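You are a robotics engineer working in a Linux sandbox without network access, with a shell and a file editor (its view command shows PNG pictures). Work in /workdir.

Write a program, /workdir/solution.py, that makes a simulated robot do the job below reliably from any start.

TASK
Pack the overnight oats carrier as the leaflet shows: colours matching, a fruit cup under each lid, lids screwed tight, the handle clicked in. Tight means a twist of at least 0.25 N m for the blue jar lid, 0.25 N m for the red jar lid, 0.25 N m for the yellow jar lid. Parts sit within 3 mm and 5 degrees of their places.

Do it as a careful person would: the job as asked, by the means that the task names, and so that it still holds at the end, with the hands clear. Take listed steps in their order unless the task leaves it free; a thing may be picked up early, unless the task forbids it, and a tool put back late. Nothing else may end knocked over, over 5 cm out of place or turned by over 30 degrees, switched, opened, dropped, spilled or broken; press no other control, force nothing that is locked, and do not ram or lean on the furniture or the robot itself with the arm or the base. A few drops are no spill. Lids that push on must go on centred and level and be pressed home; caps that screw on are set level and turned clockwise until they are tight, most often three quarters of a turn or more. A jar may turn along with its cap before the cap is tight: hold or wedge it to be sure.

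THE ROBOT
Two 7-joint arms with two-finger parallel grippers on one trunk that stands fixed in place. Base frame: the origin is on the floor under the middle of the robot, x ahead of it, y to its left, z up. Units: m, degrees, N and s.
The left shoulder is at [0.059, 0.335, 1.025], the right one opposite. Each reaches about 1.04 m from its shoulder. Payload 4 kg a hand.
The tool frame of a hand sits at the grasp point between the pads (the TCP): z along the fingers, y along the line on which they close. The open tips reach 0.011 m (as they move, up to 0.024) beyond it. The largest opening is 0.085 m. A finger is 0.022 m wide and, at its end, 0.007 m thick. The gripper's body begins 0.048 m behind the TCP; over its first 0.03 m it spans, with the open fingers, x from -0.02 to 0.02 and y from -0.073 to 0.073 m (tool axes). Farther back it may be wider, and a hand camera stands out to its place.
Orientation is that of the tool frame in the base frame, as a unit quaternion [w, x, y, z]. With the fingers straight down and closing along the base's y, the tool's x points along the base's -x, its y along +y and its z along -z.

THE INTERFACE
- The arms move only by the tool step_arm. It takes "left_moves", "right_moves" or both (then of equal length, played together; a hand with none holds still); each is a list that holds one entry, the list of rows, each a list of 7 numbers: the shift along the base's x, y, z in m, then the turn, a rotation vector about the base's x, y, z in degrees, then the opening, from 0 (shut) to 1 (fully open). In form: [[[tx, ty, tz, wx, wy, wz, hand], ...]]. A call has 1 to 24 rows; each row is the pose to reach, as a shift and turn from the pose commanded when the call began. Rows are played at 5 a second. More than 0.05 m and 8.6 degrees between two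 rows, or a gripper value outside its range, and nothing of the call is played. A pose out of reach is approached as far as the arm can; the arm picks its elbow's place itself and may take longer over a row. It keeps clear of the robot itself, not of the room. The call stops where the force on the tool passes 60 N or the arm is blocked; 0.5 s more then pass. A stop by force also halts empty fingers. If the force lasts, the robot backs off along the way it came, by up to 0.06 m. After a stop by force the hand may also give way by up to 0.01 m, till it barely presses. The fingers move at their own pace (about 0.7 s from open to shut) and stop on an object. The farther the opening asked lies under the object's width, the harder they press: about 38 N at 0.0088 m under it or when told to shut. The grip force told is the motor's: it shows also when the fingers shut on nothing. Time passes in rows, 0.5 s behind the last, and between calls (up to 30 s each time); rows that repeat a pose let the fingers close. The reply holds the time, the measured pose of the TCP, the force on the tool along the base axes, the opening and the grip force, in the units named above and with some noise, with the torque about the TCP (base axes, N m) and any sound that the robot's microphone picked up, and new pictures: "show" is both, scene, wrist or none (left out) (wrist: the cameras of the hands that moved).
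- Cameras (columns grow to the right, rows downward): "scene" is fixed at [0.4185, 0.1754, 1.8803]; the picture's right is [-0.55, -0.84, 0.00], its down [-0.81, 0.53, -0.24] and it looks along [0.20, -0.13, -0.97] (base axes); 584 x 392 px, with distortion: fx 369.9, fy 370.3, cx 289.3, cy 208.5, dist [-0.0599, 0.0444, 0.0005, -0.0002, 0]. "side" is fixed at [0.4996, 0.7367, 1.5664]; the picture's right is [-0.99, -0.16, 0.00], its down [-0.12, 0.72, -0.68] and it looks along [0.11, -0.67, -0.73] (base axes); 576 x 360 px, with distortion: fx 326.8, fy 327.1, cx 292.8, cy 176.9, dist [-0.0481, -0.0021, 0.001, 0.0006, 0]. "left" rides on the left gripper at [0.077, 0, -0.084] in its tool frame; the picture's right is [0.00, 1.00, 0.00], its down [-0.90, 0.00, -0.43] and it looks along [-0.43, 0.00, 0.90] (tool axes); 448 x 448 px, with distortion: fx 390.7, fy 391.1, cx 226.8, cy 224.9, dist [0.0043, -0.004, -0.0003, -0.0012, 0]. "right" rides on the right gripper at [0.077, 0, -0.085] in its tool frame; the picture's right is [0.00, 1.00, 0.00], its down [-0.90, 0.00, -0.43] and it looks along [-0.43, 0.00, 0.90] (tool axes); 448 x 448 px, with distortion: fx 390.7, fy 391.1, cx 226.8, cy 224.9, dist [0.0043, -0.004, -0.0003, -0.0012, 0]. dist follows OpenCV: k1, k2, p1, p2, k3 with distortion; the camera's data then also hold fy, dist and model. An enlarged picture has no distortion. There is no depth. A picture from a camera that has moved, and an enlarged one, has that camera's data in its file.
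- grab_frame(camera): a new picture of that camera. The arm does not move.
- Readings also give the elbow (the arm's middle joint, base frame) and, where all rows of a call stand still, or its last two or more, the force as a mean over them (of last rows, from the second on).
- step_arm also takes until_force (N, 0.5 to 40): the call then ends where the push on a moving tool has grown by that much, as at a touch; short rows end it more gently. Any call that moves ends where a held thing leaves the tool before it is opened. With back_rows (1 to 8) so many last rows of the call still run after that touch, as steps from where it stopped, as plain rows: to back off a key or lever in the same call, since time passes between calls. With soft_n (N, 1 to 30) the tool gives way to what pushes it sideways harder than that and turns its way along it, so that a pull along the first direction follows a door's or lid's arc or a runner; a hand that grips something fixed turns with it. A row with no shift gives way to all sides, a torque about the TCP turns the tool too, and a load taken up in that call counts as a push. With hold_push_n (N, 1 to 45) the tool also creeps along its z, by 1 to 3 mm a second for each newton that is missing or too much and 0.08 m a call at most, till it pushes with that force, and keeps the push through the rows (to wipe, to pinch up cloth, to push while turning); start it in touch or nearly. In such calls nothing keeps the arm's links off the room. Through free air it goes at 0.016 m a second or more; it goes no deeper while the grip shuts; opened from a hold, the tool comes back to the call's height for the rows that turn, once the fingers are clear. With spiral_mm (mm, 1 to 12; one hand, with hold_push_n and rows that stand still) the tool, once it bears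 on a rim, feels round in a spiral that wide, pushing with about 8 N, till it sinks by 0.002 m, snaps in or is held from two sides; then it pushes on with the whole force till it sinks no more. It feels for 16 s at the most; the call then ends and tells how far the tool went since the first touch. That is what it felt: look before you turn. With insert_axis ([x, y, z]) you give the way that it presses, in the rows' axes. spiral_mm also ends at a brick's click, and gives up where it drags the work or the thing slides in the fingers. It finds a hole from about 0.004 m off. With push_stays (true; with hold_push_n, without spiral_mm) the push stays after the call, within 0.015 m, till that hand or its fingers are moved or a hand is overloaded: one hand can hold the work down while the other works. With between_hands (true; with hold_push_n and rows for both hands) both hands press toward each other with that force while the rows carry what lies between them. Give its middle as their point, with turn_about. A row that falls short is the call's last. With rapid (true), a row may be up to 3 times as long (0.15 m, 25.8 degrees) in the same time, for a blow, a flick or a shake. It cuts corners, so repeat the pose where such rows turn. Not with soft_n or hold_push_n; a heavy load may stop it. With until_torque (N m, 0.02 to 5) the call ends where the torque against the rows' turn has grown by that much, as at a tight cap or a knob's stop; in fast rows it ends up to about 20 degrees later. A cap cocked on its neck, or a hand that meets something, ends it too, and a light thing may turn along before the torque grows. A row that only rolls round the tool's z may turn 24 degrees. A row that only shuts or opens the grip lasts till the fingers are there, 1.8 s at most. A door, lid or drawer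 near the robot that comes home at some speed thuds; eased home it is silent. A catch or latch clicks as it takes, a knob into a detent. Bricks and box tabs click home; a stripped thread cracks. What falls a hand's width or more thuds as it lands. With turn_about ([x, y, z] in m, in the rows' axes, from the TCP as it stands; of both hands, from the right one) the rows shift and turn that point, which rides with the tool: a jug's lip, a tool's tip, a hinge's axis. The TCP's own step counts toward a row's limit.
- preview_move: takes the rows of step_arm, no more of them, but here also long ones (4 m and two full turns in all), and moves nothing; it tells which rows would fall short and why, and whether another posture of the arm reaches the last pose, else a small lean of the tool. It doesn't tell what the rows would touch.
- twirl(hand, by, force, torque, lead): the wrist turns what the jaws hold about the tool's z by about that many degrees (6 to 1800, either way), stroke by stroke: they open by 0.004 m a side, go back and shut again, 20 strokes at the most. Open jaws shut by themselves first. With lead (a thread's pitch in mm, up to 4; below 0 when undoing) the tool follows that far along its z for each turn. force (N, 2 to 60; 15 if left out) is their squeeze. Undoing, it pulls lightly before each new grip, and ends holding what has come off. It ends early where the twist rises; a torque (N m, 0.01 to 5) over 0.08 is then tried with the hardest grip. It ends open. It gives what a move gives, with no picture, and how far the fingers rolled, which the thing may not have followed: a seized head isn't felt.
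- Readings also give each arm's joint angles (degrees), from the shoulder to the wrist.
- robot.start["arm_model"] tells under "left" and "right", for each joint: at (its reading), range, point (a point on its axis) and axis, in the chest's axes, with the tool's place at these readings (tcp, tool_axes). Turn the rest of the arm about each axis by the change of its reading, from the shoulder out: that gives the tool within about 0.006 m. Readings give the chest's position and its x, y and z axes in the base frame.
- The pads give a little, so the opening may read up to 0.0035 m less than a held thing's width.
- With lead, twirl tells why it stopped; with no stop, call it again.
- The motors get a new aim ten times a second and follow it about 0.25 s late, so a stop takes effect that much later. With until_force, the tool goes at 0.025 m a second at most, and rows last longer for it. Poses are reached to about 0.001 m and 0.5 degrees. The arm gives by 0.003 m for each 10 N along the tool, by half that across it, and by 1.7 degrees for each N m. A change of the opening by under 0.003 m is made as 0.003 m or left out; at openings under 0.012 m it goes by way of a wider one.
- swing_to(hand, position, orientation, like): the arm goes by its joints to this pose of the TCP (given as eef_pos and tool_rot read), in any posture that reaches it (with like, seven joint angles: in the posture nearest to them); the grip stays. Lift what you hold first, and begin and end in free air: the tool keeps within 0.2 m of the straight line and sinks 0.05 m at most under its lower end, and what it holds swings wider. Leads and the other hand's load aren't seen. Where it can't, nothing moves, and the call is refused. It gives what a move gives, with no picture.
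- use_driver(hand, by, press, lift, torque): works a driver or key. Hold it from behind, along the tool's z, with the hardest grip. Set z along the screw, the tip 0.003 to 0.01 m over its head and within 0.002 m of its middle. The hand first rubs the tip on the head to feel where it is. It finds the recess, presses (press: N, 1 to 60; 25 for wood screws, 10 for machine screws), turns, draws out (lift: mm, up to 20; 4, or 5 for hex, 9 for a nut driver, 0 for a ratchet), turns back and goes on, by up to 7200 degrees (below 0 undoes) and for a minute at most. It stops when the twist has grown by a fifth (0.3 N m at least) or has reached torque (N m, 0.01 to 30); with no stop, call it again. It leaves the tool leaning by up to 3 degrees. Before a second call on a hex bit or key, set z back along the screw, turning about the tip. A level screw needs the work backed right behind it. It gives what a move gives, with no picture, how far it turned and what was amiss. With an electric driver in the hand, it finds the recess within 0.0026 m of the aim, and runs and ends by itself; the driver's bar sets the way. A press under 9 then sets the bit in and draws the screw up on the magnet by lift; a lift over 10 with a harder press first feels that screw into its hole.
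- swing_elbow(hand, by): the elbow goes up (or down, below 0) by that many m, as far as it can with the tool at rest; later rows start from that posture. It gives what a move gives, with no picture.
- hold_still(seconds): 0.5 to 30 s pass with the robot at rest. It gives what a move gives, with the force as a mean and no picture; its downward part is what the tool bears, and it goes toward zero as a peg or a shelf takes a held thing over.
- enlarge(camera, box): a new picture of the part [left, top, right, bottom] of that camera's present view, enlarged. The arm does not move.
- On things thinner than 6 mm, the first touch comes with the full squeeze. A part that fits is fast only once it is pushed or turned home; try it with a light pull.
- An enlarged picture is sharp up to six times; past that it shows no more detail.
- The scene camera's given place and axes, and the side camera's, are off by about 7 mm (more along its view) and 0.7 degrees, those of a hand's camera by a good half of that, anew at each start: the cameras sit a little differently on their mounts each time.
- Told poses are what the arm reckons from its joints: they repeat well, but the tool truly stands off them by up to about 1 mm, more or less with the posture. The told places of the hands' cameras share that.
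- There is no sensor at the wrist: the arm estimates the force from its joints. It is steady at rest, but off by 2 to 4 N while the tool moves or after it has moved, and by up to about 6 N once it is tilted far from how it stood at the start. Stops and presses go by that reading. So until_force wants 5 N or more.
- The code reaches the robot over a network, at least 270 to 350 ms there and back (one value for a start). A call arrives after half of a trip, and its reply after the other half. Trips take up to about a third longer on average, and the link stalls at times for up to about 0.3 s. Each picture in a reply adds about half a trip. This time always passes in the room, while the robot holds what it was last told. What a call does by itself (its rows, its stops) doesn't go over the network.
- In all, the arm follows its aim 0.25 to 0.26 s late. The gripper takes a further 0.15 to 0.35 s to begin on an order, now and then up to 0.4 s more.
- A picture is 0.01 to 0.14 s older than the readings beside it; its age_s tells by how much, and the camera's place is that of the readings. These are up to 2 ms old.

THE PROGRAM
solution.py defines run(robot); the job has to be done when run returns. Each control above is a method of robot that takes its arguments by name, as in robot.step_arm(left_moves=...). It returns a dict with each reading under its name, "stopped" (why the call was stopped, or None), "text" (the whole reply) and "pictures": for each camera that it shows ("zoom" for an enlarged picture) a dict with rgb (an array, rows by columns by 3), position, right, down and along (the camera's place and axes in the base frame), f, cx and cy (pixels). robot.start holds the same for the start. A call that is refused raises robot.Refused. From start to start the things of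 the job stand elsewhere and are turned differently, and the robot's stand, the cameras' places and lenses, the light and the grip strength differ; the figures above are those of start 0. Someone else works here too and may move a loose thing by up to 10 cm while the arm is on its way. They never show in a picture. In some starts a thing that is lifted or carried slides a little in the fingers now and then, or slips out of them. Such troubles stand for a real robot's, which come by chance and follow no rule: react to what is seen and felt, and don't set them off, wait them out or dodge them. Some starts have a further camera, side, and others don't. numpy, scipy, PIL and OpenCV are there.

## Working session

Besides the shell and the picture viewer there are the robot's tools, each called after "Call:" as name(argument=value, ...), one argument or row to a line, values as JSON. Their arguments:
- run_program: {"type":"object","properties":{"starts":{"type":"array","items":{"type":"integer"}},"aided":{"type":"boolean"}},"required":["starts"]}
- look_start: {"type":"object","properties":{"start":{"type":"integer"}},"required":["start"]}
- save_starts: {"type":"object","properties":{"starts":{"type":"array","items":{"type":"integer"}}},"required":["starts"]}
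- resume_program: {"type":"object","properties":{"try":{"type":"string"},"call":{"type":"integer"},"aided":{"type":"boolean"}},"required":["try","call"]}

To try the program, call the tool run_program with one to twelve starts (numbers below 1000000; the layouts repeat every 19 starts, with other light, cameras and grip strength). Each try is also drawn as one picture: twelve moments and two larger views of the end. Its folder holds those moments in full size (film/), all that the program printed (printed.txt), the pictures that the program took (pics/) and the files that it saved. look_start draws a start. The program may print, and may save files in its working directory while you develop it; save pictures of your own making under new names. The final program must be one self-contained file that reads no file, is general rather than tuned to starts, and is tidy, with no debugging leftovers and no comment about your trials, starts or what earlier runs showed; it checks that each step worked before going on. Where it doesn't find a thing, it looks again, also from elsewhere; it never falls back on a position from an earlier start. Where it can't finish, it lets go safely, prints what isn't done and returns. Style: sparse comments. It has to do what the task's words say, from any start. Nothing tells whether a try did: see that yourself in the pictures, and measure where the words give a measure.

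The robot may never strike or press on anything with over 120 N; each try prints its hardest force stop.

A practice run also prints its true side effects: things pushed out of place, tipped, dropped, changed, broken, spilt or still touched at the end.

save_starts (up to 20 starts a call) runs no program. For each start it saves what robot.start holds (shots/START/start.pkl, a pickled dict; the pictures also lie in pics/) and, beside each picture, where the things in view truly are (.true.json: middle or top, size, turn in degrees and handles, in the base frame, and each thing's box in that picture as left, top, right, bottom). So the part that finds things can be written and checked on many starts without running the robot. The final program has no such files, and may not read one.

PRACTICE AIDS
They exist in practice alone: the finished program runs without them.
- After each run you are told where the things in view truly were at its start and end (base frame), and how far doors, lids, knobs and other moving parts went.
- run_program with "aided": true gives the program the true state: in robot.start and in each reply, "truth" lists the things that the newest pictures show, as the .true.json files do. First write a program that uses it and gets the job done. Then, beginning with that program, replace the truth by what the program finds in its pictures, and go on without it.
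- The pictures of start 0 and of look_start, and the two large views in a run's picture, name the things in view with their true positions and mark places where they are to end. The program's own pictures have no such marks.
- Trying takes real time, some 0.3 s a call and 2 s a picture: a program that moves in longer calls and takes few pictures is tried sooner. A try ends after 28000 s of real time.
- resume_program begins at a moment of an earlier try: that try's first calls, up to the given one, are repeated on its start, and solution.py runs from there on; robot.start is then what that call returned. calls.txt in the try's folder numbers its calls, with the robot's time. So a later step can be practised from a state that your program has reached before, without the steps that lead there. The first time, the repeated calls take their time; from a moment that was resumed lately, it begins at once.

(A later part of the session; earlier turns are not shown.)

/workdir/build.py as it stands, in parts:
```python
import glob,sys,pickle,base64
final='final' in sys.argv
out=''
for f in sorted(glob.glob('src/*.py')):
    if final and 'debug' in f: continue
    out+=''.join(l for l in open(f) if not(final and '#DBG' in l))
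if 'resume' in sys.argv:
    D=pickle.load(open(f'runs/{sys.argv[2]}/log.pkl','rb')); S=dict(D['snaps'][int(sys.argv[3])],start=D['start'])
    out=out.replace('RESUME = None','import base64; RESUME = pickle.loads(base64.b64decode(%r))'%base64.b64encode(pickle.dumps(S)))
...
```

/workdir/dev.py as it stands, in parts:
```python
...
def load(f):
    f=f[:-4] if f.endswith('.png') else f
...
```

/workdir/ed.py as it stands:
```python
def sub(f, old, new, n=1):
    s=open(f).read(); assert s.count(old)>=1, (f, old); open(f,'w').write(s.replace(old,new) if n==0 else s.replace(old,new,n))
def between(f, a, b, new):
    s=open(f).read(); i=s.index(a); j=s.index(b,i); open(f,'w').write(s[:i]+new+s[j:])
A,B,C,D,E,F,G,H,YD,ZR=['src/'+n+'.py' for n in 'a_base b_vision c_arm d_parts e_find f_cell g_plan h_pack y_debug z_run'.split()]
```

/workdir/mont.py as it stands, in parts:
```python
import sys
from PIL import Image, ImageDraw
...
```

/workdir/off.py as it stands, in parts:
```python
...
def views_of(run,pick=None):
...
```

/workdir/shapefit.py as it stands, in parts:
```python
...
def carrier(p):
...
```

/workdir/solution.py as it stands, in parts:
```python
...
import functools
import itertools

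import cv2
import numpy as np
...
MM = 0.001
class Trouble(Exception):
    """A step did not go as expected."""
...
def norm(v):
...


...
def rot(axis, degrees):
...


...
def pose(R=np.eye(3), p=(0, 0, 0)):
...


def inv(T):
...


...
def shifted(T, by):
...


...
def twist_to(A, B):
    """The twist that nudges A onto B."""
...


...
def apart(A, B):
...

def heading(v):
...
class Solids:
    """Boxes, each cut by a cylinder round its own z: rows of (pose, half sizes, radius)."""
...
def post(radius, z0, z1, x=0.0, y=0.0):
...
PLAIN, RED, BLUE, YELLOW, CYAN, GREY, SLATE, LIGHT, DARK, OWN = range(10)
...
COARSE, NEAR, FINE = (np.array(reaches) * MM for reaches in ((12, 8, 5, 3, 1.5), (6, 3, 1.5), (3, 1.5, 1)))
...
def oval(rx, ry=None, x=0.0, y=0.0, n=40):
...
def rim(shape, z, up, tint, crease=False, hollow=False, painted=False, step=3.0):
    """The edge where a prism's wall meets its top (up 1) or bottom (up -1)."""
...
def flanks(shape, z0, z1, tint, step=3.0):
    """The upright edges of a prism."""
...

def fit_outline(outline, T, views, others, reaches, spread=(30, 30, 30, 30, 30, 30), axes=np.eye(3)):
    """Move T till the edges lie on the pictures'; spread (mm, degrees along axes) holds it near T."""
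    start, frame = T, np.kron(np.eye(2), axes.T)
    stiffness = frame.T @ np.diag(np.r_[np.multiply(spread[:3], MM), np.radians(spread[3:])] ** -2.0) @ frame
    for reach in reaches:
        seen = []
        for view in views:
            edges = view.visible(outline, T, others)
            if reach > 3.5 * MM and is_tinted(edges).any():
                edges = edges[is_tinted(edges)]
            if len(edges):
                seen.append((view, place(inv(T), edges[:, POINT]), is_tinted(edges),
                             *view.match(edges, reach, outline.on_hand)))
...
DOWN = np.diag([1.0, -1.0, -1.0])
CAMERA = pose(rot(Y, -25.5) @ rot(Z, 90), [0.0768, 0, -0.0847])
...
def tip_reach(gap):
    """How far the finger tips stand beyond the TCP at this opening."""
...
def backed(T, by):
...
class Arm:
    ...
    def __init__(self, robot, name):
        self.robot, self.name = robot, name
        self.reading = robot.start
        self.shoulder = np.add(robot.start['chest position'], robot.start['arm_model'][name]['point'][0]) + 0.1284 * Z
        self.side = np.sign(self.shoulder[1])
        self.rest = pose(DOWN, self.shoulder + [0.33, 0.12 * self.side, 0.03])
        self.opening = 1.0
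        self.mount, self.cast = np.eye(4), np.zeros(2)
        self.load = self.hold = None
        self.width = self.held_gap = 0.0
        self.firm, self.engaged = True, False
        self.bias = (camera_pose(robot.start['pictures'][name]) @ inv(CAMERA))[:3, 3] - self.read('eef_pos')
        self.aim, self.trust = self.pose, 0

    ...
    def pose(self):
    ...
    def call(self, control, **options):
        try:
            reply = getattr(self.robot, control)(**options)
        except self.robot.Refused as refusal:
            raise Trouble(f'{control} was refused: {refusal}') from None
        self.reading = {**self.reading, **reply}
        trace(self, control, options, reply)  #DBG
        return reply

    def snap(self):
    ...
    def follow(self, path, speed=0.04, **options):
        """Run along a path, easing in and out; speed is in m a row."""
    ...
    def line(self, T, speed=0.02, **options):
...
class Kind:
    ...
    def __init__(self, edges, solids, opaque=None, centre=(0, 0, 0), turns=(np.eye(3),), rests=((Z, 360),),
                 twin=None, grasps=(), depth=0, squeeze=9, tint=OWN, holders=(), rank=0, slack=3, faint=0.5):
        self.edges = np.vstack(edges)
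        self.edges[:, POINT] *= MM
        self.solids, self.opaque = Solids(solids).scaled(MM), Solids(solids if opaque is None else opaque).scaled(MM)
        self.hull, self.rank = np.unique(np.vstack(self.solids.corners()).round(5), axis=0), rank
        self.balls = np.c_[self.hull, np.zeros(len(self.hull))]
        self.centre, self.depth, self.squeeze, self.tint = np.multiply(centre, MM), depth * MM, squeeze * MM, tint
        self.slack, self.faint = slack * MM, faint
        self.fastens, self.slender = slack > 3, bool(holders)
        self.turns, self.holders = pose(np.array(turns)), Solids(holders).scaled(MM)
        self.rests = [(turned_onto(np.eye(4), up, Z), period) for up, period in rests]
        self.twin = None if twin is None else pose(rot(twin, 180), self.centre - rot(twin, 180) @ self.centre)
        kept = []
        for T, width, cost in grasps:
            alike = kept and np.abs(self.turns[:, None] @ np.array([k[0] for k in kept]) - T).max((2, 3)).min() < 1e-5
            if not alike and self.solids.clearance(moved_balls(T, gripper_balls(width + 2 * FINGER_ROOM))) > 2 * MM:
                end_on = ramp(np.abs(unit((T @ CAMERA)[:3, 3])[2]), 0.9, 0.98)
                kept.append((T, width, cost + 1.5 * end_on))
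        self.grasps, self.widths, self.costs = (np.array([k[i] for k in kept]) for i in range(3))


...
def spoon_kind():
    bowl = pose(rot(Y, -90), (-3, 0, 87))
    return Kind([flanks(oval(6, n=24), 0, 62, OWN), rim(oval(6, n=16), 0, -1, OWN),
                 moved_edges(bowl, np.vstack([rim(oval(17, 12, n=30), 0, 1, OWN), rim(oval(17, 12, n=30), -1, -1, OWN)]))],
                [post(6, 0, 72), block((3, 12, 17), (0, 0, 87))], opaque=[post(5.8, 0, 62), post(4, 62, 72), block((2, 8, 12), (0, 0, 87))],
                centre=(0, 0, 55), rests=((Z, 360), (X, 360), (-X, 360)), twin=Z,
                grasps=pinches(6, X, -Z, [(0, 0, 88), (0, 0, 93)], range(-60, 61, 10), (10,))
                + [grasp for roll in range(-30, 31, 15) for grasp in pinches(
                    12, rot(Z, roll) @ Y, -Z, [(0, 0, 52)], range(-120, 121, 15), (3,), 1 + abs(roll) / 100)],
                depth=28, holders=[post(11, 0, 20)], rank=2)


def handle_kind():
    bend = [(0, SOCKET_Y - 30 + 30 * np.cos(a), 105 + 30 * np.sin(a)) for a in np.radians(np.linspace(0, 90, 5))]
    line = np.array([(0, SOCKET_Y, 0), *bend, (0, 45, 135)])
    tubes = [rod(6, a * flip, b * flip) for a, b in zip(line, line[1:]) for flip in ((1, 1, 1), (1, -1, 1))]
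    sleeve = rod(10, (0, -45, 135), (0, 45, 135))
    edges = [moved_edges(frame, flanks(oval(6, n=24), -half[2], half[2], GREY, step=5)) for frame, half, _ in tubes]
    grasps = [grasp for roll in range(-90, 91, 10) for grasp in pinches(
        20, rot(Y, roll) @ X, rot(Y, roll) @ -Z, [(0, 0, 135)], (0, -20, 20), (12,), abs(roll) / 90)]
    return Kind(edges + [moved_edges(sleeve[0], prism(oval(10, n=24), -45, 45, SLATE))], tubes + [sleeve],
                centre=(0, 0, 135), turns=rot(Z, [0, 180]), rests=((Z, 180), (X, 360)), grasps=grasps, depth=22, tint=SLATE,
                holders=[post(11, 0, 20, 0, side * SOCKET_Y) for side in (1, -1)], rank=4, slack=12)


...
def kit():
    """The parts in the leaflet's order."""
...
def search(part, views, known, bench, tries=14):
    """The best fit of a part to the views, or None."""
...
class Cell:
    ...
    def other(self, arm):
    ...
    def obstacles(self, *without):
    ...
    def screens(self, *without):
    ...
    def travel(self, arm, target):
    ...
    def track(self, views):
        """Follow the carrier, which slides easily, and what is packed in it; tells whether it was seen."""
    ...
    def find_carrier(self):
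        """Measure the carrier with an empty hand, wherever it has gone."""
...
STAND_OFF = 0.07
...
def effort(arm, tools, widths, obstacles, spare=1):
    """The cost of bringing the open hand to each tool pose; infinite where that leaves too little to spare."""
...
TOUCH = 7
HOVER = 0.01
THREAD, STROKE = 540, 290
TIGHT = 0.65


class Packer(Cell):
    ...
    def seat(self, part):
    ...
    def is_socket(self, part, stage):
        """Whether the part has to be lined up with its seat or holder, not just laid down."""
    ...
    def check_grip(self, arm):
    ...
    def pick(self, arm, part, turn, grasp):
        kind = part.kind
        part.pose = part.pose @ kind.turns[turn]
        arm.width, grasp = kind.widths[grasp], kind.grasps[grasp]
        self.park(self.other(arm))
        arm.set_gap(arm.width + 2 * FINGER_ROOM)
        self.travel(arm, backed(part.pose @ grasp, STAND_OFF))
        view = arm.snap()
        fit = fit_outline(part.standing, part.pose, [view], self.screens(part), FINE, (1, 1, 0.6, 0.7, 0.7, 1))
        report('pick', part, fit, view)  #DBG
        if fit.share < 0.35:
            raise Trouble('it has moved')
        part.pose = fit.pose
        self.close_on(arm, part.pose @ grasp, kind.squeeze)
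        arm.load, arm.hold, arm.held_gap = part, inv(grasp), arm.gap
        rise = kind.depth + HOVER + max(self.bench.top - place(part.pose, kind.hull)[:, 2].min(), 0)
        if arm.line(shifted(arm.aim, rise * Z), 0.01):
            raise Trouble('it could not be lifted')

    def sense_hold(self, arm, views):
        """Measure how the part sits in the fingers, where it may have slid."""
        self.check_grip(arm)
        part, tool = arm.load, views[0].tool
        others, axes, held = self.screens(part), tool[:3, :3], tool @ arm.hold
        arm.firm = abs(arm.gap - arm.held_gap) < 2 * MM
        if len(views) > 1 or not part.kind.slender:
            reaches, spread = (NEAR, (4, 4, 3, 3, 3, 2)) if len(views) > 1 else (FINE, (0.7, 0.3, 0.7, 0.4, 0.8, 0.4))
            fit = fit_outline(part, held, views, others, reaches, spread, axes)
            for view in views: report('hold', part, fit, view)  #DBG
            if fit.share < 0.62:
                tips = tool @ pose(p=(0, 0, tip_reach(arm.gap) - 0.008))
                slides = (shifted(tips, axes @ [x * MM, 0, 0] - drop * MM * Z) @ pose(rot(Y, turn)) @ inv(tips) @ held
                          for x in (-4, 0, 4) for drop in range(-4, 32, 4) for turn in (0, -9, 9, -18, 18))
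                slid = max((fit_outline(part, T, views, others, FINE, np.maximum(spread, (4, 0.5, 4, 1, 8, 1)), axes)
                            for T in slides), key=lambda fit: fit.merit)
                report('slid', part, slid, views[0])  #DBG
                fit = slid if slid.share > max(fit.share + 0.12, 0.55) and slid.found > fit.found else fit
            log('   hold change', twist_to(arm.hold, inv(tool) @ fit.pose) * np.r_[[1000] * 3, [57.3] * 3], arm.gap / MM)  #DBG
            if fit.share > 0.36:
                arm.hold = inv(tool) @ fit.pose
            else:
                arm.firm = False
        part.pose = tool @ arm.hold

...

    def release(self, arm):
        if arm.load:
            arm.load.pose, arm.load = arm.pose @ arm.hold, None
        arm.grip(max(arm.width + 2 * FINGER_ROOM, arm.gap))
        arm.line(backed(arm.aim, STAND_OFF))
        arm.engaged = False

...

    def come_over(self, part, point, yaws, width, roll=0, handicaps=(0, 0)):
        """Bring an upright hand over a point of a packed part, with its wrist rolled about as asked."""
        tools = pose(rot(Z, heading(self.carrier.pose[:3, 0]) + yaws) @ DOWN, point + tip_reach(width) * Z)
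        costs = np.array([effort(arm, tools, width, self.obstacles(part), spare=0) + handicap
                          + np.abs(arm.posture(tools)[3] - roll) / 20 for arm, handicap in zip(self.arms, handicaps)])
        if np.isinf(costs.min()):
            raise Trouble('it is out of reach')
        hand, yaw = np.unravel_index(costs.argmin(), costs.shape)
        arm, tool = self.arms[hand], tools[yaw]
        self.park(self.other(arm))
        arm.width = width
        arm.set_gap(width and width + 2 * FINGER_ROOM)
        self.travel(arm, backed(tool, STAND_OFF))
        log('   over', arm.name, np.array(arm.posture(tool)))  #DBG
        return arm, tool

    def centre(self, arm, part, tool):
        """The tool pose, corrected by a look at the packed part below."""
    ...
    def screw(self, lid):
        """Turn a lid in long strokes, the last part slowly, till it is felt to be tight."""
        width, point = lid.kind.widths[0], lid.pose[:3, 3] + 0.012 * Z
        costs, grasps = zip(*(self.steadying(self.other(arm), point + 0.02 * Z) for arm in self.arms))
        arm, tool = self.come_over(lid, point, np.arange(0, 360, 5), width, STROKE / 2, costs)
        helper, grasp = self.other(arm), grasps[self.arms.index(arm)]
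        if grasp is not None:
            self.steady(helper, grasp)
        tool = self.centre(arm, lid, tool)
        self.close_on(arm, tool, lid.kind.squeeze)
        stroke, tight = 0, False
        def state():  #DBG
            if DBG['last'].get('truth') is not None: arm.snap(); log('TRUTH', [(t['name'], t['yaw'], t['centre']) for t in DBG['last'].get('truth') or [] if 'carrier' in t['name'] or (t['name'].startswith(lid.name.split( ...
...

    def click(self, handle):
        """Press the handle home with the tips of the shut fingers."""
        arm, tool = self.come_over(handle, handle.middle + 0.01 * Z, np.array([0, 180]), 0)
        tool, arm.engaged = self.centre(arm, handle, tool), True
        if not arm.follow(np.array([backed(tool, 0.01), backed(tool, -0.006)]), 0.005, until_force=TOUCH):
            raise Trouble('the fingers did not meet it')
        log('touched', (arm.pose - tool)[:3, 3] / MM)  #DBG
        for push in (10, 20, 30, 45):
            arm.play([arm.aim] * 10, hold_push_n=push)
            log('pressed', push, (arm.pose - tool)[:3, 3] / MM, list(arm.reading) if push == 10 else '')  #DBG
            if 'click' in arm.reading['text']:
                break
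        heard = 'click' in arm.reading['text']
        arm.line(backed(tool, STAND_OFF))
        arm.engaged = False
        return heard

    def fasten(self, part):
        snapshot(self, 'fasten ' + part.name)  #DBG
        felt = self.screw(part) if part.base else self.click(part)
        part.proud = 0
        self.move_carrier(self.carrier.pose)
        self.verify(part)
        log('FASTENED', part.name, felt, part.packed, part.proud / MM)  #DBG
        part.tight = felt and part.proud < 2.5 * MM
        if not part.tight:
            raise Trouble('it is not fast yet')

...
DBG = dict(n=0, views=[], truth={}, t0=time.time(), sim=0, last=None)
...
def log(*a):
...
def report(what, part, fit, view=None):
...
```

```bash
cd /workdir && cat > /tmp/e.py <<'EOF'
from ed import *
between(B, "def fit_outline(", "    for reach in reaches:", '''def fit_outline(outline, T, views, others, reaches, spread=(30, 30, 30, 30, 30, 30), frame=None):
    """Move T till the edges lie on the pictures'; spread (mm and degrees, in frame) holds it near T."""
    start, lever = T, np.eye(6)
    if frame is not None:
        lever[:3, 3:] = np.cross(np.eye(3), (frame - T)[:3, 3]).T
        lever = np.kron(np.eye(2), frame[:3, :3].T) @ lever
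    stiffness = lever.T @ np.diag(np.r_[np.multiply(spread[:3], MM), np.radians(spread[3:])] ** -2.0) @ lever
''')
between(H, "    def sense_hold(self, arm, views):", "    def release(self, arm):", '''    def sense_hold(self, arm, view):
        """Measure how the part sits in the fingers, where it may have slid."""
        self.check_grip(arm)
        part, tool = arm.load, view.tool
        others, held = self.screens(part), tool @ arm.hold
        tips = tool @ pose(p=(0, 0, tip_reach(arm.gap) - 0.008))
        fit = fit_outline(part, held, [view], others, FINE, part.kind.give, tips)
        report('hold', part, fit, view)  #DBG
        if fit.share < 0.62 and not part.kind.sag:
            slides = (shifted(tips, tool[:3, 0] * x * MM - drop * MM * Z) @ pose(rot(Y, turn)) @ inv(tips) @ held
                      for x in (-4, 0, 4) for drop in range(-4, 32, 4) for turn in (0, -9, 9, -18, 18))
            slid = max((fit_outline(part, T, [view], others, FINE, (4, 0.5, 4, 1, 8, 1), tips) for T in slides),
                       key=lambda fit: fit.merit)
            report('slid', part, slid, view)  #DBG
            fit = slid if slid.share > max(fit.share + 0.12, 0.55) and slid.found > fit.found else fit
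        log('   hold change', twist_to(held, fit.pose) * np.r_[[1000] * 3, [57.3] * 3], arm.gap / MM)  #DBG
        if fit.share > 0.3:
            arm.hold = inv(tool) @ fit.pose
        part.pose = tool @ arm.hold
        return fit.share > 0.3 and abs(arm.gap - arm.held_gap) < 2 * MM

    def sense_seat(self, part, view):
        """Measure the carrier, and the jar that the part goes on."""
        if not self.track([view]):
            self.find_carrier()
            raise Trouble('the carrier had moved')
        if part.base:
            jar = part.base
            fit = fit_outline(jar, jar.pose, [view], self.screens(jar), FINE[1:], (0.4, 0.4, 0.1, 0.1, 0.1, 1.5))
            report('base', jar, fit, view)  #DBG
            if fit.share > 0.5:
                jar.pose = fit.pose

    def line_up(self, arm, stage, height):
        """Hover with the held part over a stage or its seat; gives the tool pose that puts it there."""
        part, view = arm.load, arm.snap()
        for step in range(6):
            firm = self.sense_hold(arm, view)
            if self.is_socket(part, stage) and not firm:
                raise Trouble('it has slid in the fingers')
            tools = (self.seat(part) if stage is None else stage) @ part.kind.turns @ inv(arm.hold)
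            costs = effort(arm, tools, arm.width, self.obstacles(part), spare=0)
            if np.isinf(costs.min()):
                raise Trouble('it is not held in a way that fits')
            shift, turn = np.array([apart(shifted(tool, height * Z), view.tool) for tool in tools]).T
            best = np.argmin(costs + np.minimum(turn / 4 + shift * 100, 3))
            log('   align', shift[best] / MM, turn[best])  #DBG
            if step and shift[best] < 2 * MM and turn[best] < 2:
                return tools[best]
            hover = shifted(tools[best], (height + 0.035 * (not firm)) * Z)
            if norm((hover - arm.aim)[:2, 3]) > 8 * MM or turn[best] > 6:
                self.travel(arm, shifted(hover, 0.012 * Z))
            if not firm:
                return tools[best]
            arm.line(hover, 0.01)
            view = arm.snap()
            part.pose = view.tool @ arm.hold
            if stage is None:
                self.sense_seat(part, view)
        raise Trouble('it could not be lined up')

    def put(self, arm, stage):
        """Lower the held part onto a stage, or else into its seat, and let go."""
        part, kind = arm.load, arm.load.kind
        exact = self.is_socket(part, stage)
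        height = HOVER + (kind.depth + kind.sag) * exact
        for probes in (PROBES[:1], PROBES):
            tool = self.line_up(arm, stage, height)
            for probe in probes @ rot(Z, heading((tool @ CAMERA)[:3, 2])).T:
                goal = shifted(tool, probe)
                above = shifted(goal, ((arm.aim - goal)[2, 3] - 2 * MM) * Z)
                arm.follow(np.array([above, shifted(goal, -1.5 * MM * Z)]), 0.002, until_force=TOUCH)
                left = arm.pose[2, 3] - goal[2, 3]
                log('   descent', part.name, 'left', left / MM, 'xy', (arm.pose - goal)[:2, 3] / MM)  #DBG
                self.check_grip(arm)
                if left < kind.slack + kind.sag or not exact:
                    return self.release(arm)
                arm.line(shifted(arm.aim, 6 * MM * Z), 0.004)
            arm.line(shifted(arm.aim, (height - left) * Z), 0.01)
        if stage is not None:
            part.holder = None
        raise Trouble('it does not go in')

''')
sub(H, "TIGHT = 0.65\n", "TIGHT = 0.65\nPROBES = np.array([(0, 0, 0), (2, 0, 0), (-2, 0, 0), (0, 2, 0), (0, -2, 0), (4, 0, 0), (-4, 0, 0)]) * MM\n")
between(H, "    def come_over(", "        costs = np.array([effort(", '''    def come_over(self, part, point, turns, width, roll=0, handicaps=(0, 0)):
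        """Bring the finger tips over a point of a packed part, with the wrist rolled about as asked."""
        tools = backed(pose(self.carrier.pose[:3, :3] @ turns @ DOWN, point), tip_reach(width))
''')
sub(H, '''        hand, yaw = np.unravel_index(costs.argmin(), costs.shape)
        arm, tool = self.arms[hand], tools[yaw]
''', '''        hand, turn = np.unravel_index(costs.argmin(), costs.shape)
        arm, tool = self.arms[hand], tools[turn]
''')
sub(H, "self.come_over(lid, point, np.arange(0, 360, 5), width", "self.come_over(lid, point, rot(Z, np.arange(0, 360, 5)), width")
between(H, "    def click(self, handle):", "    def fasten(", '''    def click(self, handle):
        """Press the handle straight down with the tips of the shut fingers; tells whether it snapped in."""
        leans = np.array([rot(Y, -lean) @ rot(Z, yaw) for lean in (0, 8, 16, 24) for yaw in (0, 180)])
        arm, tool = self.come_over(handle, handle.middle + 0.01 * Z, leans, 0)
        tool, arm.engaged = self.centre(arm, handle, tool), True
        if not arm.follow(shifted(tool, np.outer((0.01, -0.006), Z)), 0.004, until_force=TOUCH):
            raise Trouble('the fingers did not meet it')
        log('touched', (arm.pose - tool)[:3, 3] / MM)  #DBG
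        arm.line(shifted(arm.aim, -0.02 * Z), 0.001, until_force=40)
        log('pressed', (arm.pose - tool)[:3, 3] / MM)  #DBG
        arm.follow(np.array([shifted(tool, 0.01 * Z), backed(tool, STAND_OFF)]), 0.02)
        arm.engaged = False
        return any(each.snapped for each in self.arms)

''')
sub(H, '''        arm.load, arm.hold, arm.held_gap = part, inv(grasp), arm.gap
''', '''        arm.load, arm.hold, arm.held_gap = part, inv(grasp), arm.gap
        part.turned, arm.snapped, self.other(arm).snapped = 0.0, False, False
''')
sub(C, "self.firm, self.engaged = True, False", "self.engaged = self.snapped = False")
sub(C, '''        self.reading = {**self.reading, **reply}
''', '''        self.reading = {**self.reading, **reply}
        self.snapped |= bool(re.search('heard:.*(snap|click)', reply['text']))
''')
sub(A, "import itertools\n", "import itertools\nimport re\n")
sub(D, "holders=(), rank=0, slack=3, faint=0.5):", "holders=(), rank=0, slack=3, faint=0.5,\n                 give=(0.7, 0.3, 0.7, 0.5, 0.8, 0.5), sag=0):")
sub(D, "self.slack, self.faint = slack * MM, faint", "self.slack, self.faint, self.give, self.sag = slack * MM, faint, give, sag * MM")
sub(D, "flanks(oval(6, n=24), 0, 62, OWN), rim(oval(6, n=16), 0, -1, OWN),", "flanks(oval(6, n=24), 1.5, 62, OWN), rim(oval(5, n=16), 0.3, -1, OWN),")
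sub(D, "holders=[post(11, 0, 20)], rank=2)", "holders=[post(11, 0, 20)], rank=2, give=(0.1, 0.3, 0.1, 0.7, 0.05, 0.5), sag=20)")
sub(D, "rank=4, slack=12)", "rank=4, slack=7,\n                give=(0.7, 0.3, 0.7, 1.2, 0.8, 0.5))")
EOF
PYTHONPATH=. python3 /tmp/e.py; python3 build.py; grep -n "firm\|axes" solution.py | head -20
cat > /tmp/t5.py <<'EOF'
from off import *
P={p.name:p for p in kit()}
for run,name,idx in [('016_start12','handle',None),('016_start3','handle',None),('016_start13','handle',None),('016_start12','spoon',None),('016_start3','spoon',None),('016_start13','spoon',None)]:
    D=pickle.load(open(f'runs/{run}/log.pkl','rb'))
    I=[i for i,l in enumerate(D['log']) if l['gap']<.025 and any(w=='hold' and name in n for w,n,T in l['fits'])][:5]
    V,arms,tr=views_of(run,I)
    for i in I:
        v=V[i]; n,T=[(n,T) for w,n,T in v.log['fits'] if w=='hold'][0]; p=P[n]
        tips=v.tool@pose(p=(0,0,tip_reach(v.gap)-.008))
        for k in range(1):
            f=fit_outline(p,T,[v],Solids([]),FINE,p.kind.give,tips)
            print(run,i,n,round(f.share,2),f.found,twist_to(T,f.pose)*np.r_[[1000]*3,[57.3]*3])
EOF
PYTHONPATH=. python3 /tmp/t5.py
```

```text
1711 lines
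60:    return points @ np.swapaxes(T[..., :3, :3], -1, -2) + T[..., None, :3, 3]
904:    axes = np.vstack([fit.pose[:3, :3].T, -fit.pose[:3, :3].T])
905:    up = axes[axes[:, 2].argmax()]
1387:            firm = self.sense_hold(arm, view)
1388:            if self.is_socket(part, stage) and not firm:
1399:            hover = shifted(tools[best], (height + 0.035 * (not firm)) * Z)
1402:            if not firm:Traceback (most recent call last):
  File "/tmp/t5.py", line 1, in <module>
    from off import *
  File "/workdir/off.py", line 2, in <module>
    exec(''.join(l for f in sorted(glob.glob('src/[a-e]*.py')) for l in open(f) if '#DBG' not in l))
    ~~~~^^^^^^^^^^^^^^^^^^^^^^^^^^^^^^^^^^^^^^^^^^^^^^^^^^^^^^^^^^^^^^^^^^^^^^^^^^^^^^^^^^^^^^^^^^^^
  File "<string>", line 11, in <module>
ModuleNotFoundError: No module named 'cv2'
```

```bash
cd /workdir && echo $PYTHONPATH; python3 /tmp/t5.py
```

```text
016_start12 109 handle 0.65 63.0 [-0.21 -0.09 -0.08  0.05  0.11  0.05]
016_start12 111 handle 0.65 63.0 [-0.3  -0.36 -0.08 -0.05  0.16  0.05]
016_start3 80 handle 0.71 70.0 [-0.16 -0.13 -0.06  0.03  0.09  0.05]
016_start3 82 handle 0.63 64.0 [-0.28  0.45  0.06  0.15  0.12  0.08]
016_start13 69 handle 0.6 59.0 [ 0.01 -0.56 -0.12 -0.1   0.03 -0.02]
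016_start13 71 handle 0.66 63.0 [ 0.25 -0.86 -0.2  -0.2  -0.06 -0.07]
016_start13 74 handle 0.68 65.0 [ 0.18 -0.7  -0.19 -0.15 -0.04 -0.05]
016_start13 76 handle 0.64 61.0 [ 0.23 -0.76 -0.2  -0.2  -0.06 -0.07]
016_start13 79 handle 0.53 51.0 [-0.13 -0.08 -0.05  0.    0.06  0.02]
016_start12 25 blue spoon 0.69 35.0 [ 0.1   0.   -0.    0.   -0.08 -0.05]
016_start12 27 blue spoon 0.68 34.0 [ 0.09  0.01  0.    0.01 -0.11 -0.05]
016_start12 29 blue spoon 0.69 35.0 [ 0.18  0.02  0.    0.01 -0.15 -0.04]
016_start12 32 blue spoon 0.66 33.0 [ 0.13  0.01 -0.    0.   -0.08 -0.04]
016_start12 34 blue spoon 0.68 34.0 [ 0.16  0.02  0.    0.01 -0.11 -0.03]
016_start3 25 blue spoon 0.83 44.0 [ 0.14  0.   -0.01  0.   -0.07 -0.09]
016_start3 27 blue spoon 0.78 42.0 [ 0.09  0.01 -0.    0.   -0.07 -0.08]
016_start3 29 blue spoon 0.79 42.0 [-0.06  0.01  0.01 -0.    0.08  0.09]
016_start3 36 red spoon 0.82 42.0 [-0.16  0.01 -0.   -0.    0.12  0.01]
016_start3 38 red spoon 0.85 39.0 [-0.03 -0.01  0.   -0.    0.02  0.03]
016_start13 25 blue spoon 0.82 41.0 [ 0.07  0.02  0.    0.   -0.03 -0.03]
016_start13 27 blue spoon 0.8 41.0 [ 0.1   0.02 -0.    0.   -0.09 -0.09]
016_start13 29 blue spoon 0.8 41.0 [-0.02  0.01 -0.    0.    0.01  0.01]
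016_start13 36 red spoon 0.87 39.0 [-0.15  0.   -0.   -0.    0.15  0.02]
016_start13 38 red spoon 0.83 39.0 [-0.06 -0.02 -0.   -0.    0.02  0.05]
```

```bash
cd /workdir && sed -i "s/^SKIP = .*/SKIP = lambda part: False/" src/y_debug.py && python3 build.py
```

```text
1711 lines
```

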